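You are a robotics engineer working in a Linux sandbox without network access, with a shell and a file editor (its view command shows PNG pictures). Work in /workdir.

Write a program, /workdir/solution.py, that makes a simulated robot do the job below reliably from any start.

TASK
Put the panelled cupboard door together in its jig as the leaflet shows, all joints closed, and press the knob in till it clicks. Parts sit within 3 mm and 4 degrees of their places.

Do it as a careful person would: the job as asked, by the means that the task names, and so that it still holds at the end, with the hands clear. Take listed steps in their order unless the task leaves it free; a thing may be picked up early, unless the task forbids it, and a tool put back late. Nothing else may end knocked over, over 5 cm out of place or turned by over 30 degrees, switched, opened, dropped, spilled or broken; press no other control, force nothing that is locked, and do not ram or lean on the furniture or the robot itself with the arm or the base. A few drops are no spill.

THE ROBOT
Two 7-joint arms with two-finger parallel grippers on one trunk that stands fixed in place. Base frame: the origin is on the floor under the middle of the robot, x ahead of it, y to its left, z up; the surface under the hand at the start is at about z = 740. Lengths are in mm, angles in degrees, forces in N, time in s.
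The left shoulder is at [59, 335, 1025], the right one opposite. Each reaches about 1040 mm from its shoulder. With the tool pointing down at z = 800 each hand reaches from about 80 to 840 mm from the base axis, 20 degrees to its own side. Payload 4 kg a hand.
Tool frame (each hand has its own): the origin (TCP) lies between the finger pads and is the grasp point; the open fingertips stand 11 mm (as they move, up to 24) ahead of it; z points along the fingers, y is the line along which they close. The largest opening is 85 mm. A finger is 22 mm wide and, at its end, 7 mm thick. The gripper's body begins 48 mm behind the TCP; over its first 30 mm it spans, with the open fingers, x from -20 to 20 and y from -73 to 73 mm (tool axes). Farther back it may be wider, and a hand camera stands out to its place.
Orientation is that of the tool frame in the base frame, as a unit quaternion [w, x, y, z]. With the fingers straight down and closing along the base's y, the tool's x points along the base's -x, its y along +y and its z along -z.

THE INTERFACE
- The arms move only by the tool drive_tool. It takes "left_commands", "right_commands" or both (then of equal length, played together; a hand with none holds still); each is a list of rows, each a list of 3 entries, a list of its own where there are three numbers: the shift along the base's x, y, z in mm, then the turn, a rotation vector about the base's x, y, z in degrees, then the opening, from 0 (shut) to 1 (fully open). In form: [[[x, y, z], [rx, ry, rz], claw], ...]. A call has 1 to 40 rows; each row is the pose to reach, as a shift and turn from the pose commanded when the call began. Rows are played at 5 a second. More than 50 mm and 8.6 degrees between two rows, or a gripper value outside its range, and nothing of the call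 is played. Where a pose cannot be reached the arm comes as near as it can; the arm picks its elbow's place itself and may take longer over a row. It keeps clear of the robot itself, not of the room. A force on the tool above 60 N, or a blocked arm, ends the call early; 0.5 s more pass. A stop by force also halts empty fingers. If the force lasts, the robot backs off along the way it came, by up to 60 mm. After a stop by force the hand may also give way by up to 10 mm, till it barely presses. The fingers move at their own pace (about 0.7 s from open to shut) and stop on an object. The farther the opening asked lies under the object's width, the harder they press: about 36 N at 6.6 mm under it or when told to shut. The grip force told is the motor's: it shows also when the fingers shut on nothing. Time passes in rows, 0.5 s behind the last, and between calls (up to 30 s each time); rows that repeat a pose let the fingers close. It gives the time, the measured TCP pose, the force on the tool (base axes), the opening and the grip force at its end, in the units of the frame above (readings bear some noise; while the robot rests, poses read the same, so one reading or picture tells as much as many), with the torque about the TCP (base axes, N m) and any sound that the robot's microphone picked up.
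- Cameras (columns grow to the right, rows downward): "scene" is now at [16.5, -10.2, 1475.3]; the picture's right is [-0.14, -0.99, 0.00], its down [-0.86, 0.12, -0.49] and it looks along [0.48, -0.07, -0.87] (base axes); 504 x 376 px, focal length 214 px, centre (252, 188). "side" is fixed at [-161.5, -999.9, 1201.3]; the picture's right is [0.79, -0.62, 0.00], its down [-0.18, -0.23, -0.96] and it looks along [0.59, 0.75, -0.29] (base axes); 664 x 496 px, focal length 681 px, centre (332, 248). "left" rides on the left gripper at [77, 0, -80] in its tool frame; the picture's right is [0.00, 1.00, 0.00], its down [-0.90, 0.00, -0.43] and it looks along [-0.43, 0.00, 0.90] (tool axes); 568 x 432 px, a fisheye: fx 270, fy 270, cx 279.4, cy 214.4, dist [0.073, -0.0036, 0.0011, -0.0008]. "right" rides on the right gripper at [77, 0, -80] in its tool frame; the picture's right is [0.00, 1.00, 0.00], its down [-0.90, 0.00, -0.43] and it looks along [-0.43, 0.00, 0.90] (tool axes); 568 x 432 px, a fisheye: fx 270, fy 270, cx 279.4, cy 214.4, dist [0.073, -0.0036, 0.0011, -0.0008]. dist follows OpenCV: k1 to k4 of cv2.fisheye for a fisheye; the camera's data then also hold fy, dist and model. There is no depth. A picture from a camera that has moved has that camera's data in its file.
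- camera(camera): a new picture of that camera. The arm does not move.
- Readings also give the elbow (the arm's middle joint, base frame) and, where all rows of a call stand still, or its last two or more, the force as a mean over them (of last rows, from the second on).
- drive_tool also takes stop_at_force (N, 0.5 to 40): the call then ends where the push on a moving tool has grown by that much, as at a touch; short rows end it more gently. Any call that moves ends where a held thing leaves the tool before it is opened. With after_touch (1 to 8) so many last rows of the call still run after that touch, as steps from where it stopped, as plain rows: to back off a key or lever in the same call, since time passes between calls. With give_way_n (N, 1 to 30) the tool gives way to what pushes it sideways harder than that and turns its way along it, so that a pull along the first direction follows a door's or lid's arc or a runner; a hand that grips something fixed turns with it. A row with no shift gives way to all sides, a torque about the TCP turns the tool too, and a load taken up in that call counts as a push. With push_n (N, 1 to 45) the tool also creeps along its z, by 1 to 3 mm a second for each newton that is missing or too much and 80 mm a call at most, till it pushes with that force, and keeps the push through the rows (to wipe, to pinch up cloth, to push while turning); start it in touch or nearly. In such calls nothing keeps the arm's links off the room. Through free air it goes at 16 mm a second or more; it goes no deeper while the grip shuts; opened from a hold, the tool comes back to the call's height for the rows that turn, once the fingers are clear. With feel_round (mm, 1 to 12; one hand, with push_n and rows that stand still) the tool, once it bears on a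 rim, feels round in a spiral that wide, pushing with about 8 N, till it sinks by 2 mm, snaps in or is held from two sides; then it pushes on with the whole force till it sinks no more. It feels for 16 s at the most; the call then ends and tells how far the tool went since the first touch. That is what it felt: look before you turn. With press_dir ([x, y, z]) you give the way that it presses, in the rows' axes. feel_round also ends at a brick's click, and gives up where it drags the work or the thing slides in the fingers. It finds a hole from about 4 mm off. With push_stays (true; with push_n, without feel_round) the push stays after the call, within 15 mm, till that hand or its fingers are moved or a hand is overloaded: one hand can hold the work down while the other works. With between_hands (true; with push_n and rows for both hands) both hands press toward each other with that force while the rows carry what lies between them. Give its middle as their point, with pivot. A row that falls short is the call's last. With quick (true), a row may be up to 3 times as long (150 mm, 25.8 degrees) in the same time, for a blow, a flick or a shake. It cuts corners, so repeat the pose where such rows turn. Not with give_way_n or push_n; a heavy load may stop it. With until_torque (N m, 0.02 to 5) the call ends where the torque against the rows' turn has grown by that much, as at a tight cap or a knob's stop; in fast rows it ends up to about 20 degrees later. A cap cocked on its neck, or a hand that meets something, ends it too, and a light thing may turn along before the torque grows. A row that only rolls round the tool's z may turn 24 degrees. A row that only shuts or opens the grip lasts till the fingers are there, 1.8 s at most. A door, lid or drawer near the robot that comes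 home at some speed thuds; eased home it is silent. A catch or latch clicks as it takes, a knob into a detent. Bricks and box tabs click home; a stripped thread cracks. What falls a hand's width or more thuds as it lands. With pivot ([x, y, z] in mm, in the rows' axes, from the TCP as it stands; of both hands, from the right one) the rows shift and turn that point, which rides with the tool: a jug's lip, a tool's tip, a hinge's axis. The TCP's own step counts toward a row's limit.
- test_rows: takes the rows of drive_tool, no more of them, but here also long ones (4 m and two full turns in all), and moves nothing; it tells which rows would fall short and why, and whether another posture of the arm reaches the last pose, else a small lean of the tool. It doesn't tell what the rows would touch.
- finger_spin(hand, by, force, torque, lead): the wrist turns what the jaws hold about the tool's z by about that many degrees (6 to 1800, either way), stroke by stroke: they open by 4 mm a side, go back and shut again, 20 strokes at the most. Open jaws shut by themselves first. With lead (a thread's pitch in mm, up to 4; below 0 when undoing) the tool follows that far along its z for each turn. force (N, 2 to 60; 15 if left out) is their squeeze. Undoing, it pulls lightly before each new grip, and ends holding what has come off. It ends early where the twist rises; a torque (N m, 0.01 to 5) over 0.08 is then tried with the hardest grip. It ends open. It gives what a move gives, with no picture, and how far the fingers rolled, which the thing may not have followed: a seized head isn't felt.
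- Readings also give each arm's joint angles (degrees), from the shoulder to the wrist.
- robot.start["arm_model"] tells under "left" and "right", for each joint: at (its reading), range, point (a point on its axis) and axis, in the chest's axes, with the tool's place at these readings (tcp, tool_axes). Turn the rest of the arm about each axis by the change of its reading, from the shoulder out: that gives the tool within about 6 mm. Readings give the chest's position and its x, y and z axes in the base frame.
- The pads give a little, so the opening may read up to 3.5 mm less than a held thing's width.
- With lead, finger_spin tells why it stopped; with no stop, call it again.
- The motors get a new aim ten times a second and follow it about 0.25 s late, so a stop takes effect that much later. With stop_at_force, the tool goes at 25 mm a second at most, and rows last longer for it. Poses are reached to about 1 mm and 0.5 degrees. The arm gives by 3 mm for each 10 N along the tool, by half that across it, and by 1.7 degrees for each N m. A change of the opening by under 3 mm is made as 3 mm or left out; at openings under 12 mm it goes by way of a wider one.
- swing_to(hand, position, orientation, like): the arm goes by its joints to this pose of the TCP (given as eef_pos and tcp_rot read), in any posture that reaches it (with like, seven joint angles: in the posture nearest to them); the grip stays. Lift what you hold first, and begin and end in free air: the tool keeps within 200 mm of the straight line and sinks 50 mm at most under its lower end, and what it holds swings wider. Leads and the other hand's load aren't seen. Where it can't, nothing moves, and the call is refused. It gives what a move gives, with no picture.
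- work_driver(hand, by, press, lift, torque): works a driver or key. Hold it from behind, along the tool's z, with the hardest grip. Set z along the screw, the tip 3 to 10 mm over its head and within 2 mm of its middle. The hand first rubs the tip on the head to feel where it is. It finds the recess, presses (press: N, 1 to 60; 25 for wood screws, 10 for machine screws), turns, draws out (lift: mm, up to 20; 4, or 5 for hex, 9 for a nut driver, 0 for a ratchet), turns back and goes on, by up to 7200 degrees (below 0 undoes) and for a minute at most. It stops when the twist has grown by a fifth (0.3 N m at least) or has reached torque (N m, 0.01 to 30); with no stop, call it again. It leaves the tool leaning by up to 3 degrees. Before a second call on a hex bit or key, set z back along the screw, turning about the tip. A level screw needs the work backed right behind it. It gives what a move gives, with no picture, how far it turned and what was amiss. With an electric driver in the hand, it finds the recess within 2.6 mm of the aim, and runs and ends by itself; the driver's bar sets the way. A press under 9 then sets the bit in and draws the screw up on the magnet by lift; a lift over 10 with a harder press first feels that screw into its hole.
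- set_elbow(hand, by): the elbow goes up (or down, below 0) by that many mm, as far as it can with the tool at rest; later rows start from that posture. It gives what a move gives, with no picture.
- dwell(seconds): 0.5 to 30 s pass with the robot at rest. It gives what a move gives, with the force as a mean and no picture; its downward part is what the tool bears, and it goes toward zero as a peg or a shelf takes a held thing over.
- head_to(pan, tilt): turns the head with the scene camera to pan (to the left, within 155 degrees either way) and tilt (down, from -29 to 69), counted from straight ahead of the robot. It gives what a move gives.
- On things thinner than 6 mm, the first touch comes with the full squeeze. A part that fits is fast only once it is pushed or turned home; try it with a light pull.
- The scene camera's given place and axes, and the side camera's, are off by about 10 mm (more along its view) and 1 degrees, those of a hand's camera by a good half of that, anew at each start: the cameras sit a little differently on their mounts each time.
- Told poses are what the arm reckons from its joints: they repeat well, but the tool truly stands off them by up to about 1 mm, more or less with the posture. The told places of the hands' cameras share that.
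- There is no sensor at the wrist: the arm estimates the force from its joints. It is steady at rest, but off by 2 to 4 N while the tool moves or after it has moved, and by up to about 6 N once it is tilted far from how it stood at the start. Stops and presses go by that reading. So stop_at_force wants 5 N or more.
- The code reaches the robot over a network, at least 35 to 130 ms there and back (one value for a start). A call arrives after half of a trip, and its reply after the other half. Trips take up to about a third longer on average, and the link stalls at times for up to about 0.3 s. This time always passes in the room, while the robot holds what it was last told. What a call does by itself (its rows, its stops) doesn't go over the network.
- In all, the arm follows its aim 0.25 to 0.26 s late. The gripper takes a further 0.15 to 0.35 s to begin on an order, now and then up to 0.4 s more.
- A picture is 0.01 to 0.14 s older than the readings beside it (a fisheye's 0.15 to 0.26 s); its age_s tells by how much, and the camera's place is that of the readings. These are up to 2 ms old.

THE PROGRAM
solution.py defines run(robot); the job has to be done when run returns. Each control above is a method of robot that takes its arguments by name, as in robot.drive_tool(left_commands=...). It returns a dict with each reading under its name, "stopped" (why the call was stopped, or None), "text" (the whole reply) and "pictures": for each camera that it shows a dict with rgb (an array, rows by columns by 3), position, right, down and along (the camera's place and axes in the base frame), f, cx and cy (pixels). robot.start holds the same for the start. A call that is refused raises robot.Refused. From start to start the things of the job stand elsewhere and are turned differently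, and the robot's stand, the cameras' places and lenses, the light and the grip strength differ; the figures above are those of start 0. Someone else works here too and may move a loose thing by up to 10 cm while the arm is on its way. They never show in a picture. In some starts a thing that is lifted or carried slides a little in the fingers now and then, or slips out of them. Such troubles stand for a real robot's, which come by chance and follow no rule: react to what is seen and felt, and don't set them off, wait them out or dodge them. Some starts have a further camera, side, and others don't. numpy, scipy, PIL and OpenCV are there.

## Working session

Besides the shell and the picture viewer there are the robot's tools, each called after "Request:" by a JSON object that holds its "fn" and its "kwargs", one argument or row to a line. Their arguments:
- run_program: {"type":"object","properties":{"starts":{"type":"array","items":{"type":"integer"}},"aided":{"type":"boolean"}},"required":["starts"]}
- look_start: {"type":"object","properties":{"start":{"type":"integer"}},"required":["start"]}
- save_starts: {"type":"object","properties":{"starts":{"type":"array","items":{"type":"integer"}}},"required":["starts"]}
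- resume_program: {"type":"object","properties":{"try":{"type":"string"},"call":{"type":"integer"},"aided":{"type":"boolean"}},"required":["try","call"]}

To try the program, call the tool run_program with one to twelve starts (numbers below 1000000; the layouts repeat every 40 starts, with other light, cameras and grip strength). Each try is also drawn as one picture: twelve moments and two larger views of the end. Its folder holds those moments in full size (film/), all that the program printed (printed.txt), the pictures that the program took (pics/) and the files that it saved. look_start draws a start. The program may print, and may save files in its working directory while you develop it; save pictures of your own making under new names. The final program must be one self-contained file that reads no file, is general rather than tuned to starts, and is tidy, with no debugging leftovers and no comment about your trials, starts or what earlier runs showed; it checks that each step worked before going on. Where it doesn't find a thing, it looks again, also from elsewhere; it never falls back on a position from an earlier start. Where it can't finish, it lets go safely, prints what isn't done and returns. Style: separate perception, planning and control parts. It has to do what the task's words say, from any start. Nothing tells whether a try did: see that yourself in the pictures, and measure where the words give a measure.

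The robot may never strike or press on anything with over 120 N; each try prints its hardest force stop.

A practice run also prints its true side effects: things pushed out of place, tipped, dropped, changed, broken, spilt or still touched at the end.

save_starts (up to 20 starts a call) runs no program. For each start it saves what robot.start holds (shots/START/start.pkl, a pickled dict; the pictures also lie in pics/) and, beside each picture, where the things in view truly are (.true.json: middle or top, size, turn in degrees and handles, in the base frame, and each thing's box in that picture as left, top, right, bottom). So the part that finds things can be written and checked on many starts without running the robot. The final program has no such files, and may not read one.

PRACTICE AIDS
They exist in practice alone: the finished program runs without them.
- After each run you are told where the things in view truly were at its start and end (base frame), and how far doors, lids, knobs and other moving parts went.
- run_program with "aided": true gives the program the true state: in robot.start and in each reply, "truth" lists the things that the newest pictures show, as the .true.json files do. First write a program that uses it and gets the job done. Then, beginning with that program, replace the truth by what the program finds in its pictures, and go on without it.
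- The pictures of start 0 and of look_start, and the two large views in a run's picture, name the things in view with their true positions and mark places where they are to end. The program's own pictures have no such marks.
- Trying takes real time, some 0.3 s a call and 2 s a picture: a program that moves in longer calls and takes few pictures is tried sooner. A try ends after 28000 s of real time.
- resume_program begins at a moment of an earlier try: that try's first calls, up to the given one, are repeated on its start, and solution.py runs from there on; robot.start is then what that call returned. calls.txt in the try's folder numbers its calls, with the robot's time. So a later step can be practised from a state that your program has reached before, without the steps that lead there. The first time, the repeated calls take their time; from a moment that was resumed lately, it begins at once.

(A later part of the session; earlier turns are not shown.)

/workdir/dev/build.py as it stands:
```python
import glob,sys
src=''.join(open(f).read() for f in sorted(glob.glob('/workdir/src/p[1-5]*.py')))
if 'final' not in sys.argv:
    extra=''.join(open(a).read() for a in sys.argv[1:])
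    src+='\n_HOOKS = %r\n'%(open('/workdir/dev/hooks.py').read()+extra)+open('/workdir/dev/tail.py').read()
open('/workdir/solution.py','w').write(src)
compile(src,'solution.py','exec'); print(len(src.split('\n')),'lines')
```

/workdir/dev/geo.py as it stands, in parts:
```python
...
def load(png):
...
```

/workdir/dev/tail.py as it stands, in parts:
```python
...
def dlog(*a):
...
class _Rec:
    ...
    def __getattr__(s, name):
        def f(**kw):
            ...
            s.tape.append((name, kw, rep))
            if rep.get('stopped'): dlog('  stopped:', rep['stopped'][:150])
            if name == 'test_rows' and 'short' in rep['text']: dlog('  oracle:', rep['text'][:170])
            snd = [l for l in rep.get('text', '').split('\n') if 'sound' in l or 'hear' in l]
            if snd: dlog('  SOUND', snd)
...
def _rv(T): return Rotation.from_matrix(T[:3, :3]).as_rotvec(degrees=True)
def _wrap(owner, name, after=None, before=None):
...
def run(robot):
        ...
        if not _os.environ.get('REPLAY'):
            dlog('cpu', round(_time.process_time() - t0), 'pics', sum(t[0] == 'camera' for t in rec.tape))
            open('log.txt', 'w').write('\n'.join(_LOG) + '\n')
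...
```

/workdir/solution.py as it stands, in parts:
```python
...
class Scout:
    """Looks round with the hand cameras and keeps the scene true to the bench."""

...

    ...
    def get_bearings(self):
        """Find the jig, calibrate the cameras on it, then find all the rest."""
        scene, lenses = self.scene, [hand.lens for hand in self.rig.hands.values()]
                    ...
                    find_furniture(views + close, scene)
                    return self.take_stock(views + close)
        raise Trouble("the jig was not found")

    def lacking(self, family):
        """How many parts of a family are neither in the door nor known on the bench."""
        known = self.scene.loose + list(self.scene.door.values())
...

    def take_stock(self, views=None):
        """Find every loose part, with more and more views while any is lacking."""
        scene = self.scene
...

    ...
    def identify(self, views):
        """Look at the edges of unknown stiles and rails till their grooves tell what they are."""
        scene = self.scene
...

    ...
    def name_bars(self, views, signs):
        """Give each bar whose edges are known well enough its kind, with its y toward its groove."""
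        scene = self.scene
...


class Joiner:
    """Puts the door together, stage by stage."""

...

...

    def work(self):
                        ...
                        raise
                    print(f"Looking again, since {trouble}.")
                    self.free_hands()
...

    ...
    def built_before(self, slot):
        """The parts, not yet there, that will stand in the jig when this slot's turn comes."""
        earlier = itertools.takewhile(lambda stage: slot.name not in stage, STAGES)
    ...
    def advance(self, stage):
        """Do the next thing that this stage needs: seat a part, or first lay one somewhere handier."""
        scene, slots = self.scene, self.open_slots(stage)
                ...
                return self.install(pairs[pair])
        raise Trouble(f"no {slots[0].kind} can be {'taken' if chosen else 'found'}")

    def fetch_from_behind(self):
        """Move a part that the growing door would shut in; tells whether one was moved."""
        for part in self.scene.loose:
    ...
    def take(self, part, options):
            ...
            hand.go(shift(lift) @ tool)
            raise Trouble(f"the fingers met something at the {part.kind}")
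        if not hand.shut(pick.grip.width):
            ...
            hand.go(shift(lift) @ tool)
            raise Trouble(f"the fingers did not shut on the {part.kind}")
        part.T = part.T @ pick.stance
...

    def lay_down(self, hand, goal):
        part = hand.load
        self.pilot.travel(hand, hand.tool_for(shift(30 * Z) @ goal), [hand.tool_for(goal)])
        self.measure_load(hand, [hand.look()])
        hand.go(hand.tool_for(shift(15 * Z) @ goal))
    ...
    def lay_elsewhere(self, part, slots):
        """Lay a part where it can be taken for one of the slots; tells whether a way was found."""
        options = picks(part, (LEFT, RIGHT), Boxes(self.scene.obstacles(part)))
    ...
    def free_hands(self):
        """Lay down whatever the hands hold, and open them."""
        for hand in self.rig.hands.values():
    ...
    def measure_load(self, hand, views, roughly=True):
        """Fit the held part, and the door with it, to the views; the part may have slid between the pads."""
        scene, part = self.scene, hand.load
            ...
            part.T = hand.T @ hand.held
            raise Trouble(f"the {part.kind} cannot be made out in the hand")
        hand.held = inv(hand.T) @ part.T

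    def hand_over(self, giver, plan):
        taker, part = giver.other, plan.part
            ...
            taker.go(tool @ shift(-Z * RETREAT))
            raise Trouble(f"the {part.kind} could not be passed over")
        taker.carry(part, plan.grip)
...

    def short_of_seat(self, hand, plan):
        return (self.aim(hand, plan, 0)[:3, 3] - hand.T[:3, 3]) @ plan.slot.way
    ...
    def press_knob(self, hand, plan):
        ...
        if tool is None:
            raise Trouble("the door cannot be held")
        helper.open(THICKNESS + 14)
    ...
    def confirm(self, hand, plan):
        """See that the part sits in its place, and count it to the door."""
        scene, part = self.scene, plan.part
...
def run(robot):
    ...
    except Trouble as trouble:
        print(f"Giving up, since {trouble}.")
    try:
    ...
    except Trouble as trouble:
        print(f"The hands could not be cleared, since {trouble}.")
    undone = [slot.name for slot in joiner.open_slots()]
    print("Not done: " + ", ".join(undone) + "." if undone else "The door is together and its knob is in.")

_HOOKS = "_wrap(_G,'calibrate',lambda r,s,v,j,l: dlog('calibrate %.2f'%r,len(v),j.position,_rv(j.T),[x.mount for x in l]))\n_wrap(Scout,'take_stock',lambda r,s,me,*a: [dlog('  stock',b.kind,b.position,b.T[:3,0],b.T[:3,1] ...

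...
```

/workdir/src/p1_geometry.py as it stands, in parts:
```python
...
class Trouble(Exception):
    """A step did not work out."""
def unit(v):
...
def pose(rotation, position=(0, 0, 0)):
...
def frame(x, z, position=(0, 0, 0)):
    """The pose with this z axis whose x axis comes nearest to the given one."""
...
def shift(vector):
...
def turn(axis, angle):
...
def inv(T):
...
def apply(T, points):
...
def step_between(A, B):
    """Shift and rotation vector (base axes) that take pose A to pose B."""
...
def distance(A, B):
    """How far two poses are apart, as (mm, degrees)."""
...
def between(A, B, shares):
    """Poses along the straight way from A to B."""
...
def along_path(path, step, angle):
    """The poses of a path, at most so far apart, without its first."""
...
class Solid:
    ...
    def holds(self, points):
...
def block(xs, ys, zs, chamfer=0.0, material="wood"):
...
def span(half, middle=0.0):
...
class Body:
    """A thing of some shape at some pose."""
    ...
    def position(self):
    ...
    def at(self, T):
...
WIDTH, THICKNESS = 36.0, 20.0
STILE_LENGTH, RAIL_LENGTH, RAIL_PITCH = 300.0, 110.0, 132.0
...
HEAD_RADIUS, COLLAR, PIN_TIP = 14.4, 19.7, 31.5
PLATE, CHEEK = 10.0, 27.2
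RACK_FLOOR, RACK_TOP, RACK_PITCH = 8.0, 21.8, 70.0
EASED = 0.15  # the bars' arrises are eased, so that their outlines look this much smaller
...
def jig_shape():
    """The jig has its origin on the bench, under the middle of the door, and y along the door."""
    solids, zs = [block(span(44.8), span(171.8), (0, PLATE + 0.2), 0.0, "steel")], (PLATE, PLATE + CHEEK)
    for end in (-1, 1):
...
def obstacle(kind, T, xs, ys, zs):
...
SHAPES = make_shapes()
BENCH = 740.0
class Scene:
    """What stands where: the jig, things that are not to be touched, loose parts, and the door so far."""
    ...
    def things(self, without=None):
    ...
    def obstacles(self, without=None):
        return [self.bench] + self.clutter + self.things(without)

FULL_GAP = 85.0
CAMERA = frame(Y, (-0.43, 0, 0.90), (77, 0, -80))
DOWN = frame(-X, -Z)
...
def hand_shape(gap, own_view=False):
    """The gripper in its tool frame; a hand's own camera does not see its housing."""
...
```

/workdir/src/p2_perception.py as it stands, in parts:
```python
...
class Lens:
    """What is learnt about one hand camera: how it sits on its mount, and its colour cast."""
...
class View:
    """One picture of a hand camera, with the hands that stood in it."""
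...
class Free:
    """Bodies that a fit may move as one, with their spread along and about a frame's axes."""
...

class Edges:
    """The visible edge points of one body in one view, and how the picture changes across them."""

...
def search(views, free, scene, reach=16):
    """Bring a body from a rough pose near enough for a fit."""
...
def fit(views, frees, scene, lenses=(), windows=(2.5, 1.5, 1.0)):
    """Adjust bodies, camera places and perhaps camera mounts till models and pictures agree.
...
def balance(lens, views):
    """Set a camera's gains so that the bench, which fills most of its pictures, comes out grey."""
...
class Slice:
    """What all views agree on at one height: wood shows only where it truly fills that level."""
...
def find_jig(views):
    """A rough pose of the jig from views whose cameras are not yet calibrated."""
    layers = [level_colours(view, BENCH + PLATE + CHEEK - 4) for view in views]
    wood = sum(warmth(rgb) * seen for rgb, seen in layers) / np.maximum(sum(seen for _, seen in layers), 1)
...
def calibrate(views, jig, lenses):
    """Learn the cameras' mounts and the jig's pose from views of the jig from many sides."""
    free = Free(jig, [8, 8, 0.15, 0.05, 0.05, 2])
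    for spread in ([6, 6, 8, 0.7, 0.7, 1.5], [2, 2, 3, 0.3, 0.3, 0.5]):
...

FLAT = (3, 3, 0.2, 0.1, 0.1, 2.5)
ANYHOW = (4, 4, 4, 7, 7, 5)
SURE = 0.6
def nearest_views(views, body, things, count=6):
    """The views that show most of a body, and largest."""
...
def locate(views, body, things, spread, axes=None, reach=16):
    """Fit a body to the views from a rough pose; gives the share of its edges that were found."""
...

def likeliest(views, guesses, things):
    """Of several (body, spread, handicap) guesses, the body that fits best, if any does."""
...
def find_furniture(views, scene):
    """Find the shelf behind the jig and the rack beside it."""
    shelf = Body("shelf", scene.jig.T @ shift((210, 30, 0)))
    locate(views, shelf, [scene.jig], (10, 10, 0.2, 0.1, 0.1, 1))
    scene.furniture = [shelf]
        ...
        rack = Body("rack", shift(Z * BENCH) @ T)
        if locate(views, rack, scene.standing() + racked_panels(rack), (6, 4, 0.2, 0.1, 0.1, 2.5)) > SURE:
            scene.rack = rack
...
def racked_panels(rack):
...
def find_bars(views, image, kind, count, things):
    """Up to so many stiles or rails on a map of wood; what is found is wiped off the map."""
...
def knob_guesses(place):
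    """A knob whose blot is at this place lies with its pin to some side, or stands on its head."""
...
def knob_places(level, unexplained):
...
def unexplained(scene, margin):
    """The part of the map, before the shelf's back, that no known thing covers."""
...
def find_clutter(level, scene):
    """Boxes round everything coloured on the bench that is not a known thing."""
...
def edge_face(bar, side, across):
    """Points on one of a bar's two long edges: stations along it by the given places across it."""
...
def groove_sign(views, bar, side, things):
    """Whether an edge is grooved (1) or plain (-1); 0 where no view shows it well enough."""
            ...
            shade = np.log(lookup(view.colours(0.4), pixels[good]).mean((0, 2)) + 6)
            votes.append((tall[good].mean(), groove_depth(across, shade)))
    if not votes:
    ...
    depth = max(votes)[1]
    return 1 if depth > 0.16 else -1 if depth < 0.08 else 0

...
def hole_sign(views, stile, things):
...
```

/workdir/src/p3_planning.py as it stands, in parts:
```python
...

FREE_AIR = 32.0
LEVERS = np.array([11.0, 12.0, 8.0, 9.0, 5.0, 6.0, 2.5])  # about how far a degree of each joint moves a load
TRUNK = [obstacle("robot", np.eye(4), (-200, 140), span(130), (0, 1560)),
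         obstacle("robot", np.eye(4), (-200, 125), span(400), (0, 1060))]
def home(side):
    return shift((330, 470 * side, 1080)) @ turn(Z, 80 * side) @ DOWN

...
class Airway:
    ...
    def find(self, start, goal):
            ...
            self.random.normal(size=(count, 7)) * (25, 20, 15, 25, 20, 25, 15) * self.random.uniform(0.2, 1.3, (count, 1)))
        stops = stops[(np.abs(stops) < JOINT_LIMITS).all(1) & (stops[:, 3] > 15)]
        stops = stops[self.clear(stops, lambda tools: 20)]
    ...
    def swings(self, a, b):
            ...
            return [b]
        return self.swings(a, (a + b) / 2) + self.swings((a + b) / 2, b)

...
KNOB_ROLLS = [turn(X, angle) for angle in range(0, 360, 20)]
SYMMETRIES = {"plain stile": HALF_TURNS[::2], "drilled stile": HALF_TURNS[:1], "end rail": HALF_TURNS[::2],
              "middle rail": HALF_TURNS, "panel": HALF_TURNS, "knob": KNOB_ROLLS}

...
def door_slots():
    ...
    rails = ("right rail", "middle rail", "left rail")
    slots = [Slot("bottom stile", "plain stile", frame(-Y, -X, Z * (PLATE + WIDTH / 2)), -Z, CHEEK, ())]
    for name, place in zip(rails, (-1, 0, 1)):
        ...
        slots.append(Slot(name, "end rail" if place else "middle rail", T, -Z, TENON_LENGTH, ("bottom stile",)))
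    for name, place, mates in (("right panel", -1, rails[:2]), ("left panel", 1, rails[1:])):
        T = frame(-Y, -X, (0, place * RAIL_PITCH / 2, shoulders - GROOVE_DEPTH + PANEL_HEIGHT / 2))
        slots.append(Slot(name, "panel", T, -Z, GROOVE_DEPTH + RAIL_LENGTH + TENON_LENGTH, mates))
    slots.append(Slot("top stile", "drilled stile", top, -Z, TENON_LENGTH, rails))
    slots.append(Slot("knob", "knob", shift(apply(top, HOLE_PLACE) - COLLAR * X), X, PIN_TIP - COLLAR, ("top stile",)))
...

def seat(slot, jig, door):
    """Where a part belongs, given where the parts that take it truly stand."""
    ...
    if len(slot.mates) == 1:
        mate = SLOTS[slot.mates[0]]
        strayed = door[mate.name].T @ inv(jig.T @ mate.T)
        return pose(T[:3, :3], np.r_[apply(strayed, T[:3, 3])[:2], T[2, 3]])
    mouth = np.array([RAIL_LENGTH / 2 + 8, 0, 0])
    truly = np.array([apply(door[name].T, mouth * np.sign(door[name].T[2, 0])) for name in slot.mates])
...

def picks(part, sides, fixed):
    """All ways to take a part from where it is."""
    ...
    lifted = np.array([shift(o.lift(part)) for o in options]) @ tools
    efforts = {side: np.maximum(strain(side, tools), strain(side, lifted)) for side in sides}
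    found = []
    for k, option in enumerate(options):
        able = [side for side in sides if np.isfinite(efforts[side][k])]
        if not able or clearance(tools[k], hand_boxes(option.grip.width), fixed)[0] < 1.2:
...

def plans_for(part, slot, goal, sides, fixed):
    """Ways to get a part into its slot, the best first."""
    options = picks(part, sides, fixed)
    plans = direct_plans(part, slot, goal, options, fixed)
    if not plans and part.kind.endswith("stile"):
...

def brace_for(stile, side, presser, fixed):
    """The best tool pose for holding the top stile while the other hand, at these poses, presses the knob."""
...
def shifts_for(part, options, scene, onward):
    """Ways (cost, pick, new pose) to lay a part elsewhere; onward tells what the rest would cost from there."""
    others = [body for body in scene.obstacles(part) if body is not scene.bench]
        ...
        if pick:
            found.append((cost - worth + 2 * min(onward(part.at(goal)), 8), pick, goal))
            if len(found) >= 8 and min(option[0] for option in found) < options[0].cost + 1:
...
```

```bash
cd /workdir && python - <<'EOF'
import re
def sub(f,a,b,cnt=1):
    s=open(f).read(); assert s.count(a)>=1,(f,a); open(f,'w').write(s.replace(a,b) if cnt==0 else s.replace(a,b,cnt))
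p1,p2,p3,p4='src/p1_geometry.py','src/p2_perception.py','src/p3_planning.py','src/p4_control.py'
sub(p1,"PLATE, CHEEK = 10.0, 27.2\n","PLATE, JIG_TOP = 12.0, 37.2\n")
sub(p1,"""    solids, zs = [block(span(44.8), span(171.8), (0, PLATE + 0.2), 0.0, "steel")], (PLATE, PLATE + CHEEK)""",
"""    solids, zs = [block(span(44.8), span(171.8), (0, PLATE - 1.8), 0.0, "steel")], (PLATE - 2, JIG_TOP)""")
sub(p1,"""        return [self.bench] + self.clutter + self.things(without)

FULL_GAP""","""        return [self.bench] + self.clutter + self.things(without)


FULL_GAP""")
sub(p2,"BENCH + PLATE + CHEEK - 4","BENCH + JIG_TOP - 4")
sub(p2,"free = Free(jig, [8, 8, 0.15, 0.05, 0.05, 2])","free = Free(jig, on_bench(8, 2))")
sub(p2,"""FLAT = (3, 3, 0.2, 0.1, 0.1, 2.5)
ANYHOW""","""FLAT = on_bench(3, 2.5)
ANYHOW""")
sub(p2,"""class Edges:
""",'''def on_bench(place, yaw):
    """The spread of a thing that can only slide and turn on the bench."""
    return place, place, 0.01, 0.003, 0.003, yaw


class Edges:
''')
sub(p2,"(10, 10, 0.2, 0.1, 0.1, 1)","on_bench(10, 1)")
sub(p2,"(6, 4, 0.2, 0.1, 0.1, 2.5)","on_bench(5, 2.5)")
sub(p2,"return 1 if depth > 0.16 else -1 if depth < 0.08 else 0","return 1 if depth > 0.3 else -1 if depth < 0.12 else 0")
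sub(p3,"return shift((330, 470 * side, 1080)) @ turn(Z, 80 * side) @ DOWN","return shift((400, 480 * side, 1050)) @ turn(Z, 45 * side) @ DOWN")
sub(p3,"(stops[:, 3] > 15)]","(stops[:, 3] > 15) & (np.abs(stops[:, 5]) > BENT_WRIST)]")
sub(p3,"""        return self.swings(a, (a + b) / 2) + self.swings((a + b) / 2, b)""",
"""        stops = [a + share * (b - a) for share in (0.5, 0.4, 0.6, 0.3, 0.7)]
        stop = max(stops, key=lambda q: min(abs(q[5]), BENT_WRIST))
        return self.swings(a, stop) + self.swings(stop, b)""")
sub(p3,"FREE_AIR = 32.0\n","FREE_AIR = 32.0\nBENT_WRIST = 14.0  # a swing cannot end with the wrist straighter than this\n")
sub(p3,"-Z, CHEEK, ())]","-Z, JIG_TOP - PLATE, ())]")
sub(p3,"""        mate = SLOTS[slot.mates[0]]
        strayed = door[mate.name].T @ inv(jig.T @ mate.T)
        return pose(T[:3, :3], np.r_[apply(strayed, T[:3, 3])[:2], T[2, 3]])
""","""        strayed = door[slot.mates[0]].T @ inv(jig.T @ SLOTS[slot.mates[0]].T)
        mortise = T[:3, 3] - Z * RAIL_LENGTH / 2
        return shift((apply(strayed, mortise) - mortise) * (1, 1, 0)) @ T
""")
EOF
cat > src/p4_control.py <<'EOF'


# =============================================================================
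# Control
# =============================================================================

class Refusal(Trouble):
    """The robot would not make a move."""


class Rig:
    """The robot's two hands and their latest readings."""

    def __init__(self, robot):
        self.robot = robot
        self.hands = {side: Hand(self, side) for side in (LEFT, RIGHT)}
        self.at_rest, self.clicks = False, 0
        self.read(robot.start)
        chest = pose(np.transpose(robot.start["chest axes"]), robot.start["chest position"])
        for hand in self.hands.values():
            hand.chain, hand.aim = Chain(robot.start["arm_model"][hand.name], chest, hand.T), hand.T

    def read(self, reply):
        for hand in self.hands.values():
            hand.read(reply)

    def call(self, control, **arguments):
        try:
            reply = getattr(self.robot, control)(**arguments)
        except self.robot.Refused as refusal:
            raise Refusal(f"{control} was refused: {refusal}") from refusal
        if "left_eef_pos" in reply:
            self.read(reply)
            self.at_rest = control == "dwell"
            self.clicks += "click" in reply["text"]
        return reply

    def rest(self):
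        if not self.at_rest:
            self.call("dwell", seconds=0.5)


def limb(start, end, radius):
    return obstacle("hand", frame(X + 0.01 * Y, end - start, start), span(radius), span(radius),
                    (-radius / 2, np.linalg.norm(end - start) + radius / 2))


class Hand:
    """One arm with its gripper and camera, and the part that it holds.

    T is the tool's pose as read, aim the pose last asked of it, held the load's pose in the tool.
    """

    def __init__(self, rig, side):
        self.rig, self.side, self.name = rig, side, "left" if side == LEFT else "right"
        self.lens, self.claw = Lens(), 1.0
        self.chain = self.aim = self.load = self.grip = self.held = None

    @property
    def other(self):
        return self.rig.hands[-self.side]

    @property
    def free(self):
        return self.claw > 0

    def read(self, reply):
        w, x, y, z = reply[self.name + "_tcp_rot"]
        self.T = pose(Rotation.from_quat([x, y, z, w]).as_matrix(), reply[self.name + "_eef_pos"])
        self.gap = min(reply[self.name + "_finger_gap"], FULL_GAP)
        self.force = np.array(reply[self.name + "_contact_force"], float)
        self.joints = np.array(reply[self.name + "_joint angles"], float)
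        self.elbow = np.array(reply[self.name + "_elbow"], float)
        if self.load:
            self.load.T = self.T @ self.held

    def gripper(self, T, own_view=False):
        return Body("hand", T, hand_shape(round(self.gap), own_view))

    def bodies(self, own_view=False):
        return [self.gripper(self.T, own_view), limb(wrists(self.T), self.elbow, 46),
                limb(self.elbow, shoulder(self.side), 48)]

    def boxes(self):
        """The gripper and its load, in the tool's frame."""
        return Boxes([self.gripper(np.eye(4))] + ([self.load.at(self.held)] if self.load else []))

    def tool_for(self, T):
        """The tool pose that puts the held part at T."""
        return T @ inv(self.held)

    def look(self):
        self.rig.rest()
        picture = self.rig.call("camera", camera=self.name)["pictures"][self.name]
        return View(picture, self.lens, self.bodies(own_view=True) + self.other.bodies())

    # ---- Moves ----

    def rows(self, poses):
        steps = [step_between(self.aim, T) for T in poses]
        return {self.name + "_commands": [[move.tolist(), spin.tolist(), self.claw] for move, spin in steps]}

    def reaches(self, poses):
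        return "fall short" not in self.rig.call("test_rows", **self.rows(poses))["text"]

    def move(self, goal, control, **arguments):
        """Call a control that takes this hand to a goal; tells why it stopped early, if it did."""
        stopped = self.rig.call(control, **arguments)["stopped"]
        if stopped and "stop_at_force" in arguments:
            way = step_between(self.aim, goal)[0]
            share = step_between(self.aim, self.T)[0] @ way / (way @ way + 1e-9)
            self.aim = between(self.aim, goal, [share])[0]
        else:
            self.aim = self.T if stopped or distance(self.T, goal)[0] > 15 else goal
        if self.load and self.gap < self.grip.width - 7:
            part, self.load = self.load, None
            raise Trouble(f"the {part.kind} slipped out of the {self.name} hand")
        return stopped

    def play(self, poses, **options):
        return self.move(poses[-1], "drive_tool", **self.rows(poses), **options)

    def check_arrival(self, stopped, goal):
        length, angle = distance(self.T, goal)
        if stopped or length > 8 or angle > 4:
            raise Trouble(f"the {self.name} hand did not get through ({stopped or 'it fell short'})")

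    def go(self, goal):
        """Go straight through free air."""
        self.check_arrival(self.play(along_path([self.aim, goal], 25, 5)), goal)

    def go_by(self, vector):
        self.go(shift(vector) @ self.aim)

    def back_off(self):
        self.go_by(-RETREAT * self.aim[:3, 2])

    def swing(self, goal, posture):
        x, y, z, w = Rotation.from_matrix(goal[:3, :3]).as_quat().tolist()
        self.check_arrival(self.move(goal, "swing_to", hand=self.name, position=goal[:3, 3].tolist(),
                                     orientation=[w, x, y, z], like=posture.tolist()), goal)

    def feel(self, goal, force=8.0):
        """Go straight toward a pose till the push has grown by this force; tells whether it has."""
        rows = along_path([self.aim, goal], 4.0, 2.0)
        return any(self.play(piece, stop_at_force=force) for piece in np.array_split(rows, -(-len(rows) // 40)))

    # ---- Fingers ----

    def open(self, gap):
        self.load = None
        if not (self.free and abs(gap - self.gap) < 3):
            self.claw = float(min(gap, FULL_GAP) / FULL_GAP)
            self.play([self.aim] * 4)

    def shut(self, width):
        """Shut the fingers; tells whether they stopped on something this wide."""
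        self.claw = 0.0
        self.play([self.aim] * 5)
        return -4.0 < self.gap - width < 2.5

    def carry(self, part, grip):
        """From now on the part rides with this hand, centred and squared up by the pads."""
        held = inv(self.T) @ part.T @ grip.T
        squared = frame(np.cross(Y, held[:3, 2]), held[:3, 2] * (1, 0, 1), held[:3, 3] * (1, 0, 1))
        self.load, self.grip, self.held = part, grip, squared @ inv(grip.T)
        part.T = self.T @ self.held


class Pilot:
    """Takes the hands through free air, clear of the scene and of each other."""

    def __init__(self, rig, scene):
        self.rig, self.scene, self.random = rig, scene, np.random.default_rng(0)

    def try_travel(self, hand, goal, then=()):
        """Go to the goal, if there is a clear way, in a posture that also reaches the further poses."""
        carried, other = hand.boxes(), hand.other.bodies()
        fixed = Boxes(self.scene.obstacles(hand.load) + other + TRUNK)
        if clearance(goal, carried, fixed)[0] < 1:
            return False
        if hand.other.free and clearance([goal, *then], carried, Boxes(other)).min() < 20:
            return False
        gate = way_out(hand.side, goal, carried, fixed)
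        choices = best_postures(hand.side, [gate, goal, *then], hand.joints)
        airway = Airway(hand.chain, carried, fixed, self.random)
        choices = [q for q in choices if airway.clear(q[None], lambda tools: -20)[0]][:4]
        out = way_out(hand.side, hand.aim, carried, fixed)
        if choices and out is not hand.aim and hand.reaches([out]):
            hand.go(out)
        for posture in choices:
            if self.fly(hand, airway, gate, posture) and (gate is goal and not then or hand.reaches([goal, *then])):
                if gate is not goal:
                    hand.go(goal)
                return True
        return False

    @staticmethod
    def fly(hand, airway, goal, posture):
        stops = airway.find(hand.joints, posture)
        if stops is None:
            return False
        steps = [q for a, b in zip([hand.joints] + stops, stops) for q in airway.swings(a, b)]
        try:
            for T, q in zip([*hand.chain.forward(np.array(steps))[0][:-1], goal], steps):
                hand.swing(T, q)
        except Refusal:
            return False
        return True

    def travel(self, hand, goal, then=()):
        """As try_travel; failing that, with the other hand out of the way, and by way of home."""
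        if self.try_travel(hand, goal, then):
            return
        if hand.other.free and self.park(hand.other) and self.try_travel(hand, goal, then):
            return
        if not (self.park(hand) and self.try_travel(hand, goal, then)):
            raise Trouble(f"the {hand.name} hand finds no way to {goal[:3, 3].round()}")

    def park(self, hand):
        return distance(hand.T, home(hand.side))[0] < 20 or self.try_travel(hand, home(hand.side))

    def view_of(self, points, toward, away, hands=None, cone=40, reserved=()):
        """A list with one view of the points from about this direction and distance; empty if none is had.

        Whichever free hand is best placed takes it; it stays clear of the reserved bodies.
        """
        posts = []
        for hand in [hand for hand in hands or self.rig.hands.values() if hand.free]:
            busy = [] if hand.other.free else hand.other.bodies()
            fixed = Boxes(self.scene.obstacles() + busy + list(reserved) + TRUNK)
            posts += [(cost, hand.side, T) for cost, T in viewpoints(
                hand.side, hand.T, points, toward, away, self.scene.things() + busy[:1], fixed, cone)]
        for _, side, T in sorted(posts, key=lambda post: post[0])[:6]:
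            hand = self.rig.hands[side]
            hand.open(FULL_GAP)
            if self.try_travel(hand, T) or hand.other.free and self.park(hand.other) and self.try_travel(hand, T):
                return [hand.look()]
        return []
EOF
grep -n "CHEEK\|settle" src/p[1-4]*.py
```

```text
(no output)
```

```bash
cd /workdir && python - <<'EOF'
def sub(f,a,b,cnt=1):
    s=open(f).read(); assert s.count(a)>=1,(f,a); open(f,'w').write(s.replace(a,b) if cnt==0 else s.replace(a,b,cnt))
p1,p2,p3,p4='src/p1_geometry.py','src/p2_perception.py','src/p3_planning.py','src/p4_control.py'
sub(p4,"if self.load and self.gap < self.grip.width - 7:","if self.load and self.gap < 2:")
sub(p2,'''def likeliest(''','''def looseness(part):
    """How far a part may be from where it was last seen, by the way it rests."""
    if part.kind == "knob":
        return 2, 2, 0.3, 2, 2, 5
    if np.abs(part.T[2, :3]).max() < 0.999:
        return (2,) * 6
    return RACKED if part.kind == "panel" and abs(part.T[2, 2]) < 0.5 else FLAT


def likeliest(''')
sub(p2,"ANYHOW = ","RACKED = (1, 3, 0.1, 0.1, 1.2, 0.6)\nANYHOW = ")
sub(p3,'''def seat(slot, jig, door):''','''def door_play(scene):
    """The jig and the door's parts, set to their true places, with the play that each has there."""
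    frees = [Free(scene.jig, (0.001,) * 6)]
    for name, body in scene.door.items():
        body.T = scene.jig.T @ SLOTS[name].T
        foot = shift(np.r_[body.position[:2], BENCH + PLATE])
        frees.append(Free(body, (0.5, 0.5, 0.2, 0.1, 0.4, 0.15 if body.kind.endswith("stile") else 0.7), foot))
    return frees


def seat(slot, jig, door):''')
EOF
cat > src/p5_job.py <<'EOF'


# =============================================================================
# The job
# =============================================================================

FAMILIES = ("stile", "rail", "panel", "knob")


class Scout:
    """Looks round with the hand cameras and keeps the scene true to the bench."""

    def __init__(self, rig, scene, pilot):
        self.rig, self.scene, self.pilot = rig, scene, pilot

    def tour(self, poses_of):
        views = []
        for hand in sorted(self.rig.hands.values(), key=lambda hand: -distance(hand.T, home(hand.side))[0]):
            if hand.free:
                self.pilot.park(hand.other)
                hand.open(FULL_GAP)
                views += [hand.look() for T in poses_of(hand.side) if self.pilot.try_travel(hand, T)]
        return views

    def get_bearings(self):
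        """Find the jig, calibrate the cameras on it, then find all the rest."""
        scene, lenses = self.scene, [hand.lens for hand in self.rig.hands.values()]
        scene.clutter = [obstacle("unseen", shift(Z * BENCH), (200, 1200), span(900), (0, 150))]
        views = []
        for move in (0 * X, 70 * X, -70 * X):
            views += self.tour(lambda side: [shift(move) @ T for T in survey_poses(side)])
            for lens in lenses:
                balance(lens, [view for view in views if view.lens is lens])
            jig = find_jig(views)
            if jig:
                scene.clutter = [obstacle("unseen", jig.T, (-400, 400), span(900), (0, 50)),
                                 obstacle("unseen", jig.T, (-60, 400), (-400, -180), (0, 135))]
                close = self.tour(lambda side: calibration_poses(side, jig))
                if calibrate(close + nearest_views(views, jig, [], 4), jig, lenses) > 0.7:
                    scene.jig = jig
                    find_furniture(views + close, scene)
                    return self.take_stock(views + close)
        raise Trouble("the jig was not found")

    def lacking(self, family):
        """How many parts of a family are neither in the door nor known on the bench."""
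        known = self.scene.loose + list(self.scene.door.values())
        return sum(slot.kind.endswith(family) for slot in SLOTS.values()) - sum(b.kind.endswith(family) for b in known)

    def take_stock(self, views=None):
        """Find every loose part, with more and more views while any is lacking."""
        scene = self.scene
        views = views or self.tour(survey_poses)
        scene.loose = [part for part in scene.loose if self.still_there(views, part)]
        self.find_parts(views)
        for x, y, azimuth in ((130, -290, -50), (120, 0, 0), (60, 330, 30), (-170, -300, -30), (-150, 0, 0), (-150, 380, 30)):
            if any(self.lacking(family) for family in FAMILIES):
                for turned_by in (-45, 45):
                    views += self.pilot.view_of(apply(scene.jig.T, (x, y, 10)), bearing(azimuth + turned_by, 62), 270)
                self.find_parts(views)
        self.identify(views)

    def still_there(self, views, part):
        twin = part.at(part.T)
        match = locate(views, twin, self.scene.things(part), looseness(part), reach=0)
        return match > SURE and distance(twin.T, part.T)[0] < 4

    def find_parts(self, views):
        scene = self.scene
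        for panel in racked_panels(scene.rack) if scene.rack else []:
            taken = any(np.linalg.norm(body.position - panel.position) < 30 for body in scene.loose)
            if self.lacking("panel") and not taken and locate(views, panel, scene.things(), RACKED) > 0.5:
                scene.loose.append(panel)
        tall = [body for body in scene.things() if body.kind == "panel" or body in scene.door.values()]
        level = Slice(views, BENCH + 16, tall)
        wood = level.oak * unexplained(scene, 3)
        for family in ("stile", "rail"):
            if self.lacking(family):
                scene.loose += find_bars(views, wood, family, self.lacking(family), scene.things())
        scene.clutter = find_clutter(level, scene)
        for place in knob_places(level, unexplained(scene, 3))[:3]:
            if self.lacking("knob"):
                close = [view for azimuth in (-50, 50) for view in self.pilot.view_of(place, bearing(azimuth, 58), 165)]
                knob = likeliest(close or views, knob_guesses(place), scene.things())
                scene.loose += [knob] if knob else []
        scene.clutter = find_clutter(level, scene)

    def identify(self, views):
        """Look at the edges of unknown stiles and rails till their grooves tell what they are."""
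        scene = self.scene
        bars = [body for body in scene.loose if body.kind in ("stile", "rail")]
        signs = {bar: {side: groove_sign(views, bar, side, scene.things()) for side in (1, -1)} for bar in bars}
        edges = sorted(itertools.product(bars, (1, -1)), key=lambda edge: self.awkwardness(*edge))
        for bar, side in edges + edges:
            self.name_bars(views, signs)
            normal = side * bar.T[:3, 1]
            if bar.kind in ("stile", "rail") and not signs[bar][side] and normal[2] > -0.5:
                points = edge_face(bar, side, (-5, 0, 5))[::3].reshape(-1, 3) + 0.5 * normal
                near = self.pilot.view_of(points, normal + 0.7 * Z, 185, cone=48)
                if near:
                    views = near + views
                    locate(views, bar, scene.things(), looseness(bar), reach=0)
                    signs[bar][side] = groove_sign(views, bar, side, scene.things())
        self.name_bars(views, signs)

    @staticmethod
    def awkwardness(bar, side):
        normal = side * bar.T[:3, 1]
        return np.linalg.norm((bar.position + 200 * normal - (350, 0, 0))[:2]) - 400 * normal[2]

    def name_bars(self, views, signs):
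        """Give each bar whose edges are known well enough its kind, with its y toward its groove."""
        scene = self.scene
        for bar, sign in list(signs.items()) * 2:
            if bar.kind == "rail" and (sum(sign.values()) == 2 or not self.lacking("end rail")):
                kind = "middle rail"
            elif bar.kind == "rail" and sign[1] != sign[-1] and (-1 in sign.values() or not self.lacking("middle rail")):
                kind = "end rail"
            elif bar.kind == "stile" and sign[1] != sign[-1]:
                kind = "plain stile"
            else:
                continue
            T = bar.T @ turn(Z, 180 * (sign[1] < sign[-1]))
            if bar.kind == "stile":
                ways = [(hole_sign(views, bar.at(T @ way), scene.things(bar)), T @ way) for way in HALF_TURNS[::2]]
                seen, drilled = max(ways, key=lambda way: way[0])
                if self.lacking("drilled stile") and (seen > 0 or not self.lacking("plain stile")):
                    kind, T = "drilled stile", drilled
                elif not self.lacking("plain stile"):
                    continue
            bar.kind, bar.shape, bar.T = kind, SHAPES[kind], T

    def check_place(self, part, views):
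        """See that a loose part lies where it is thought to, and mend its pose."""
        before = part.T
        if locate(views, part, self.scene.things(), looseness(part)) < SURE or distance(before, part.T)[0] > 8:
            part.T = before
            raise Trouble(f"the {part.kind} is not where it should be")

    def measure_load(self, hand, views, roughly=True):
        """Fit the held part, and the door with it, to the views; the part may have slid between the pads."""
        part = hand.load
        spread = (4, 0.6, 4, 0.4, 3, 0.4) if roughly else (0.7, 0.5, 0.7, 0.3, 0.5, 0.3)
        if part.kind == "knob":
            spread = np.add(spread, (0, 0, 0, 2, 5 if roughly else 2, 2))
        free, others = Free(part, spread, hand.T), door_play(self.scene)
        if roughly:
            search(views, free, self.scene.things(), 24)
        fit(views, [free] + others, self.scene.things())
        if free.match < 0.45:
            part.T = hand.T @ hand.held
            raise Trouble(f"the {part.kind} cannot be made out in the hand")
        hand.held = inv(hand.T) @ part.T


class Porter:
    """Takes parts up, passes them from hand to hand and lays them down."""

    def __init__(self, rig, scene, pilot, scout):
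        self.rig, self.scene, self.pilot, self.scout = rig, scene, pilot, scout

    def reach_for(self, part, options):
        """Bring a hand over the part for the first of these picks that it gets to, and give that pick."""
        for pick in options:
            hand, tool = self.rig.hands[pick.side], pick.tool(part)
            above = shift(pick.lift(part)) @ tool
            hand.open(pick.opening)
            try:
                self.pilot.travel(hand, within_reach(hand.side, (shift(30 * Z) @ above)[None], REACH - 2)[0], [above, tool])
                return pick
            except Trouble:
                if pick is options[-1]:
                    raise

    def take(self, part, options):
        """Grip a part by one of these picks and lift it; gives the pick."""
        pick = self.reach_for(part, options)
        hand = self.rig.hands[pick.side]
        self.scout.check_place(part, [hand.look()])
        tool, lift = pick.tool(part), pick.lift(part)
        hand.go(shift(lift) @ tool)
        if hand.feel(tool, 10) and distance(hand.T, tool)[0] > 3:
            hand.go(shift(lift) @ tool)
            raise Trouble(f"the fingers met something at the {part.kind}")
        if not hand.shut(pick.grip.width):
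            hand.open(pick.opening)
            hand.go(shift(lift) @ tool)
            raise Trouble(f"the fingers did not shut on the {part.kind}")
        part.T = part.T @ pick.stance
        hand.carry(part, pick.grip)
        hand.go_by(lift)
        return pick

    @staticmethod
    def let_go(hand):
        hand.open(release_gap(hand.grip))
        hand.back_off()

    def lay_down(self, hand, goal):
        part = hand.load
        self.pilot.travel(hand, hand.tool_for(shift(30 * Z) @ goal), [hand.tool_for(goal)])
        self.scout.measure_load(hand, [hand.look()])
        hand.go(hand.tool_for(shift(15 * Z) @ goal))
        hand.feel(hand.tool_for(shift(-Z) @ goal), 6)
        self.let_go(hand)
        part.T = goal
        self.scout.check_place(part, [hand.look()])

    def free_hands(self):
        """Lay down whatever the hands hold, and open them."""
        for hand in self.rig.hands.values():
            if hand.load:
                holding = [Pick(hand.side, Grip(inv(hand.held), hand.grip.width, 0), np.eye(4), 0, 0)]
                ways = shifts_for(hand.load, holding, self.scene, lambda moved: 0.0)
                if ways:
                    self.lay_down(hand, ways[0][2])
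            if not hand.load and not hand.free:
                hand.open(max(hand.gap + 10, 30))

    def hand_over(self, giver, plan):
        taker, part = giver.other, plan.part
        self.pilot.travel(giver, giver.tool_for(plan.meeting))
        self.scout.measure_load(giver, [giver.look()])
        taker.open(plan.grip.width + 22)
        tool = part.T @ plan.grip.T
        self.pilot.travel(taker, tool @ shift(-Z * RETREAT), [tool])
        self.scout.measure_load(giver, [giver.look(), taker.look()])
        tool = part.T @ plan.grip.T
        taker.go(tool @ shift(-Z * 40))
        if taker.feel(tool, 10) or not taker.shut(plan.grip.width):
            taker.open(plan.grip.width + 22)
            taker.go(tool @ shift(-Z * RETREAT))
            raise Trouble(f"the {part.kind} could not be passed over")
        taker.carry(part, plan.grip)
        giver.open(giver.grip.width + 22)
        giver.back_off()
        return taker


class Fitter:
    """Puts the part that a hand holds into its slot."""

    NUDGES = ((0, 0), (0, 0), (1, 0), (-1, 0), (0, 1), (0, -1), (0, 0))

    def __init__(self, hand, plan, scene, pilot, scout):
        self.hand, self.helper, self.slot, self.plan = hand, hand.other, plan.slot, plan
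        self.scene, self.pilot, self.scout = scene, pilot, scout

    def aim(self, short, nudge=(0, 0)):
        """The tool pose that holds the part so far short of its seat, and a little to one side."""
        goal = seat(self.slot, self.scene.jig, self.scene.door) @ self.plan.symmetry
        aside = np.insert(np.array(nudge, float), np.abs(self.slot.way).argmax(), 0)
        return self.hand.tool_for(shift(aside - self.slot.way * short) @ goal)

    def short_of_seat(self):
        return (self.aim(0)[:3, 3] - self.hand.T[:3, 3]) @ self.slot.way

    def joint(self):
        """Points about the place where the part enters its joint."""
        slot = self.slot
        points = apply(shift(-slot.way * slot.travel) @ self.scene.jig.T @ slot.T, SHAPES[slot.kind].skin)
        front = points[points @ slot.way > (points @ slot.way).max() - 1]
        return front[::len(front) // 12 + 1] - 2 * slot.way - 11 * X * (slot.kind != "knob")

    def watch(self):
        """A view of the joint from the side, by the other hand."""
        azimuth, elevation = (75, 12) if self.slot.kind == "knob" else (55, 28)
        ahead = [self.hand.gripper(T) for T in (self.aim(0), self.aim(0) @ shift(-Z * RETREAT))]
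        return self.pilot.view_of(self.joint(), bearing(azimuth * self.helper.side, elevation),
                                  230 if self.slot.kind.endswith("stile") else 165, [self.helper], 35, ahead)

    def bring(self):
        """Hold the part just before its joint."""
        travel = self.slot.travel
        self.pilot.travel(self.hand, self.aim(travel + 24), [self.aim(travel), self.aim(0)])
        self.scout.measure_load(self.hand, [self.hand.look()] + self.watch())
        self.line_up()

    def line_up(self, roughly=False):
        """Correct the part's place before its joint by what both cameras show."""
        for _ in range(3):
            self.hand.go(self.aim(self.slot.travel + HOVER))
            self.scout.measure_load(self.hand, [self.hand.look(), self.helper.look()], roughly)
            length, angle = distance(self.hand.aim, self.aim(self.slot.travel + HOVER))
            if length < 1.5 and angle < 0.7:
                return
            roughly = False

    def slide_in(self):
        """Lower the part by feel; where it lands on a rim, lift it, look again and try a little to the side."""
        hand, travel = self.hand, self.slot.travel
        for nudge in self.NUDGES:
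            hand.go(self.aim(travel + 3, nudge))
            hand.feel(self.aim(-6, nudge), 8)
            if self.short_of_seat() < travel - 8:
                hand.feel(self.aim(-9, nudge), 18)
            if self.short_of_seat() < 1.5:
                return
            hand.go(self.aim(travel + HOVER, nudge))
            self.line_up(roughly=True)
        raise Trouble(f"the {self.slot.name} does not go in")

    def brace(self):
        """Hold the top stile with the other hand."""
        helper, stile = self.helper, self.scene.door["top stile"]
        _, tool = brace_for(stile, helper.side, [self.aim(0), self.aim(20)], Boxes(self.scene.obstacles(stile)))
        if tool is None:
            raise Trouble("the door cannot be held")
        helper.open(THICKNESS + 14)
        self.pilot.travel(helper, tool @ shift(-Z * RETREAT), [tool])
        if helper.feel(tool, 10) or not helper.shut(THICKNESS):
            helper.open(THICKNESS + 14)
            helper.go(tool @ shift(-Z * RETREAT))
            raise Trouble("the top stile could not be gripped")

    def press_in(self):
        hand, travel = self.hand, self.slot.travel
        self.brace()
        self.line_up()
        hand.go(self.aim(travel + 3))
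        for force in (8, 15, 25, 35):
            hand.feel(self.aim(-12), force)
            self.short_of_seat()
        hand.open(release_gap(hand.grip))
        self.helper.open(THICKNESS + 14)
        self.helper.back_off()

    def confirm(self):
        """See that the part sits in its place, and count it to the door."""
        scene, part = self.scene, self.plan.part
        views, others = [self.hand.look(), self.helper.look()], door_play(scene)
        part.T = goal = scene.jig.T @ self.slot.T
        free = Free(part, (0.8, 0.8, 1.5, 0.4, 0.5, 0.5))
        search(views, free, scene.things(), 10)
        fit(views, [free] + others, scene.things())
        length, angle = distance(part.T, goal)
        if free.match < 0.4 or length > 2.5 or angle > 3:
            raise Trouble(f"the {self.slot.name} does not sit in its place")
        scene.loose.remove(part)
        scene.door[self.slot.name] = part


class Joiner:
    """Puts the door together, stage by stage."""

    ATTEMPTS = 3
    EASY = 5.0

    def __init__(self, robot):
        self.rig, self.scene = Rig(robot), Scene()
        self.pilot = Pilot(self.rig, self.scene)
        self.scout = Scout(self.rig, self.scene, self.pilot)
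        self.porter = Porter(self.rig, self.scene, self.pilot, self.scout)
        self.shifted = []

    def work(self):
        self.scout.get_bearings()
        for stage in STAGES:
            failures = 0
            while self.open_slots(stage):
                try:
                    self.advance(stage)
                except Trouble as trouble:
                    failures += 1
                    if failures >= self.ATTEMPTS:
                        raise
                    print(f"Looking again, since {trouble}.")
                    self.porter.free_hands()
                    self.scout.take_stock()

    def open_slots(self, names=tuple(SLOTS)):
        return [SLOTS[name] for name in names if name not in self.scene.door]

    def built_before(self, slot):
        """The parts, not yet there, that will stand in the jig when this slot's turn comes."""
        earlier = itertools.takewhile(lambda stage: slot.name not in stage, STAGES)
        return [Body(s.kind, self.scene.jig.T @ s.T) for stage in earlier for s in self.open_slots(stage)]

    def plans(self, part, slot, T=None):
        """Plans for a part and a slot; with T, as they would be if the part lay there."""
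        fixed = Boxes(self.scene.obstacles(part) + self.built_before(slot))
        return plans_for(part if T is None else part.at(T), slot, self.scene.jig.T @ slot.T, fixed)

    def advance(self, stage):
        """Do the next thing that this stage needs: seat a part, or first lay one somewhere handier."""
        scene, slots = self.scene, self.open_slots(stage)
        if stage is STAGES[1] and len(slots) == len(stage) and self.fetch_from_behind():
            return
        plans = {(part, slot): self.plans(part, slot) for slot in slots for part in scene.loose if part.kind == slot.kind}
        costs = {pair: min([plan.cost for plan in plans[pair]] + [2 * self.EASY]) for pair in plans}
        chosen = best_pairs(costs)
        if chosen and costs[chosen[0]] < self.EASY:
            return self.install(plans[chosen[0]])
        unknown = [(part, None) for part in scene.loose if part.kind in ("stile", "rail") and slots[0].kind.endswith(part.kind)]
        for part, slot in chosen + unknown:
            if self.shifted.count(part) < 3 and self.lay_elsewhere(part, [slot] if slot else []):
                return
        for pair in chosen:
            if plans[pair]:
                return self.install(plans[pair])
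        raise Trouble(f"no {slots[0].kind} can be {'taken' if chosen else 'found'}")

    def fetch_from_behind(self):
        """Move a part that the growing door would shut in; tells whether one was moved."""
        for part in self.scene.loose:
            slots = [slot for slot in self.open_slots() if slot.kind.endswith(part.kind)]
            if part.kind != "panel" and part not in self.shifted:
                door = self.built_before(SLOTS["right panel"] if part.kind.endswith("rail") else slots[0])
                options = picks(part, Boxes(self.scene.obstacles(part) + door))
                if (not options or options[0].cost > 3) and self.lay_elsewhere(part, slots):
                    return True
        return False

    def lay_elsewhere(self, part, slots):
        """Lay a part where it can be taken for one of the slots; tells whether a way was found."""
        def onward(T):
            return min([plan.cost for slot in slots for plan in self.plans(part, slot, T)[:1]], default=np.inf)

        slots = [slot for slot in slots if slot.kind == part.kind]
        options = picks(part, Boxes(self.scene.obstacles(part)))
        ways = shifts_for(part, options, self.scene, onward)[:4] if options and part.kind != "panel" else []
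        if not ways:
            return False
        self.shifted.append(part)
        pick = self.porter.take(part, [pick for _, pick, _ in ways])
        self.porter.lay_down(self.rig.hands[pick.side], next(goal for _, p, goal in ways if p is pick))
        self.scout.identify([])
        return True

    def install(self, plans):
        pick = self.porter.take(plans[0].part, [plan.pick for plan in plans[:4]])
        plan = next(plan for plan in plans if plan.pick is pick)
        hand = self.rig.hands[pick.side]
        if plan.meeting is not None:
            hand = self.porter.hand_over(hand, plan)
        fitter = Fitter(hand, plan, self.scene, self.pilot, self.scout)
        fitter.bring()
        if plan.slot.kind == "knob":
            fitter.press_in()
        else:
            fitter.slide_in()
        self.porter.let_go(hand)
        fitter.confirm()

    def leave(self):
        try:
            self.porter.free_hands()
        finally:
            for hand in self.rig.hands.values():
                self.pilot.park(hand)


def run(robot):
    joiner = Joiner(robot)
    try:
        joiner.work()
    except Trouble as trouble:
        print(f"Giving up, since {trouble}.")
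    try:
        joiner.leave()
    except Trouble as trouble:
        print(f"The hands could not be cleared, since {trouble}.")
    undone = [slot.name for slot in joiner.open_slots()]
    print("Not done: " + ", ".join(undone) + "." if undone else "The door is together and its knob is in.")
EOF
python - <<'EOF'
def sub(f,a,b,cnt=1):
    s=open(f).read(); assert s.count(a)>=1,(f,a); open(f,'w').write(s.replace(a,b) if cnt==0 else s.replace(a,b,cnt))
p3='/workdir/src/p3_planning.py'
sub(p3,"def picks(part, sides, fixed):","def picks(part, fixed):")
sub(p3,"np.maximum(strain(side, tools), strain(side, lifted)) for side in sides}","np.maximum(strain(side, tools), strain(side, lifted)) for side in (LEFT, RIGHT)}")
sub(p3,"able = [side for side in sides if","able = [side for side in efforts if")
sub(p3,'''def plans_for(part, slot, goal, sides, fixed):
    """Ways to get a part into its slot, the best first."""
    options = picks(part, sides, fixed)
''','''def plans_for(part, slot, goal, fixed):
    """Ways to get a part into its slot, the best first."""
    options = [pick for pick in picks(part, fixed) if part.kind != "knob" or pick.grip.T[0, 2] > 0.6]
''')
sub(p3,'''def brace_for(''','''def best_pairs(costs):
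    """Of all (part, slot) pairs, those that leave like parts their easier slots; the easiest first."""
    def in_all(pair):
        part, slot = pair
        return costs[pair] + sum(cost for (p, s), cost in costs.items()
                                 if s.kind == slot.kind and p is not part and s is not slot)

    return sorted((pair for pair in costs if in_all(pair) <= min(in_all(p) for p in costs if p[1].kind == pair[1].kind)),
                  key=costs.get)


def brace_for(''')
sub(p3,"min(onward(part.at(goal)), 8)","min(onward(goal), 8)")
sub(p3,"onward tells what the rest would cost from there.","onward tells what the rest would cost from a pose.")
EOF
cat > dev/hooks.py <<'EOF'
_FR=[None]
_wrap(_G,'fit',before=lambda v,f,*a,**k: _FR.__setitem__(0,f))
_wrap(_G,'calibrate',lambda r,s,v,j,l: dlog('calibrate %.2f'%r,len(v),j.position,_rv(j.T),[x.mount for x in l]))
_wrap(Scout,'take_stock',lambda r,s,me,*a: [dlog('  stock',b.kind,b.position,b.T[:3,0],b.T[:3,1]) for b in me.scene.loose]+[dlog('  clutter',[(b.position[:2].round().tolist(),b.shape.boxes[0,1].round().tolist()) for b in me.scene.clutter])])
_wrap(_G,'groove_depth',lambda r,s,*a: dlog('  groove %.2f'%r))
_wrap(_G,'likeliest',lambda r,s,v,g,t: dlog('  likeliest',g[0][0].kind,r.position if r else None))
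_wrap(Porter,'take',before=lambda me,p,o: dlog('TAKE',p.kind,p.position,o[0].side,'cost %.1f'%o[0].cost,'toolz',o[0].tool(p)[:3,2]),after=lambda r,s,me,p,o: dlog('  taken option',o.index(r),'gap',me.rig.hands[r.side].gap,me.rig.hands[r.side].joints.round()))
_wrap(Joiner,'install',before=lambda me,pl: dlog('INSTALL',pl[0].slot.name,'%.1f'%pl[0].cost))
_wrap(Porter,'lay_down',before=lambda me,h,g: dlog('LAY',h.load.kind,g[:3,3],g[:3,0]))
_wrap(Porter,'hand_over',before=lambda me,h,p: dlog('HANDOVER',p.meeting[:3,3],p.meeting[:3,0],p.pick.grip.T[:3,3],p.grip.T[:3,3]))
_wrap(Scout,'measure_load',before=lambda me,h,*a,**k: h.held.copy(),after=lambda r,s,me,h,v,*a,**k: dlog('  load',len(v),'moved(tool)',(h.held@inv(s))[:3,3],_rv(h.held@inv(s)),'match %.2f'%_FR[0][0].match,_FR[0][0].count,'err',_FR[0][0].error[:3],'cam',[np.abs(x.offset[:3]).max().round(1).item() for x in v],'rest',[round(f.match,2) for f in _FR[0][1:]]))
_wrap(Scout,'check_place',before=lambda me,p,v: p.T.copy(),after=lambda r,s,me,p,v: dlog('  place',*step_between(s,p.T),'match %.2f'%_FR[0][0].match,_FR[0][0].count))
_wrap(Hand,'feel',before=lambda h,*a: h.T.copy(),after=lambda r,s,h,g,*a: dlog('  feel',h.name,a,r,'went',h.T[:3,3]-s[:3,3],'left',g[:3,3]-h.T[:3,3],'F',h.force))
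_wrap(Fitter,'confirm',after=lambda r,s,me: dlog('CONFIRMED',me.slot.name,*step_between(me.scene.jig.T@me.slot.T,me.plan.part.T),'%.2f'%_FR[0][0].match,_FR[0][0].count))
_wrap(Fitter,'short_of_seat',after=lambda r,*a: dlog('  short %.2f'%r))
_wrap(Trouble,'__init__',before=lambda me,*a: dlog('TROUBLE',*a,'(last fit %.2f %d)'%(_FR[0][0].match,_FR[0][0].count) if _FR[0] else ''))
_wrap(Pilot,'try_travel',after=lambda r,s,me,h,g,*a: r or dlog('  no way',h.name,h.T[:3,3].round(),g[:3,3].round(),g[:3,2]))
_wrap(Pilot,'view_of',after=lambda r,s,me,p,t,*a,**k: dlog('  post',r and unit(r[0].T[:3,3]-np.atleast_2d(p).mean(0)),unit(t)))
def _sw(r,s,h,g,q):
    e=np.abs(h.joints-q).max()
    if e>15: dlog('  swing off',h.name,q.round(),h.joints.round())
_wrap(Hand,'swing',after=_sw)
EOF
python - <<'EOF'
s=open('/workdir/dev/tail.py').read()
s=s.replace("""            if rep.get('stopped'): dlog('  stopped:', rep['stopped'][:150])""","""            if rep.get('stopped') and 'as was asked' not in rep['stopped']: dlog('  STOPPED:', rep['stopped'][:200])""")
s=s.replace("if 'sound' in l or 'hear' in l]","if any(w in l for w in ('sound', 'hear', 'click', 'thud', 'microphone'))]")
s=s.replace("dlog('cpu', round(_time.process_time() - t0),","dlog('cpu', round(_time.process_time() - t0), 'clock', [t[2]['clock'] for t in rec.tape if isinstance(t[2], dict) and 'clock' in t[2]][-1:],")
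open('/workdir/dev/tail.py','w').write(s)
EOF
python dev/build.py && python -m pyflakes solution.py 2>/dev/null | head; python -c "import solution"
```

```text
2306 lines
```

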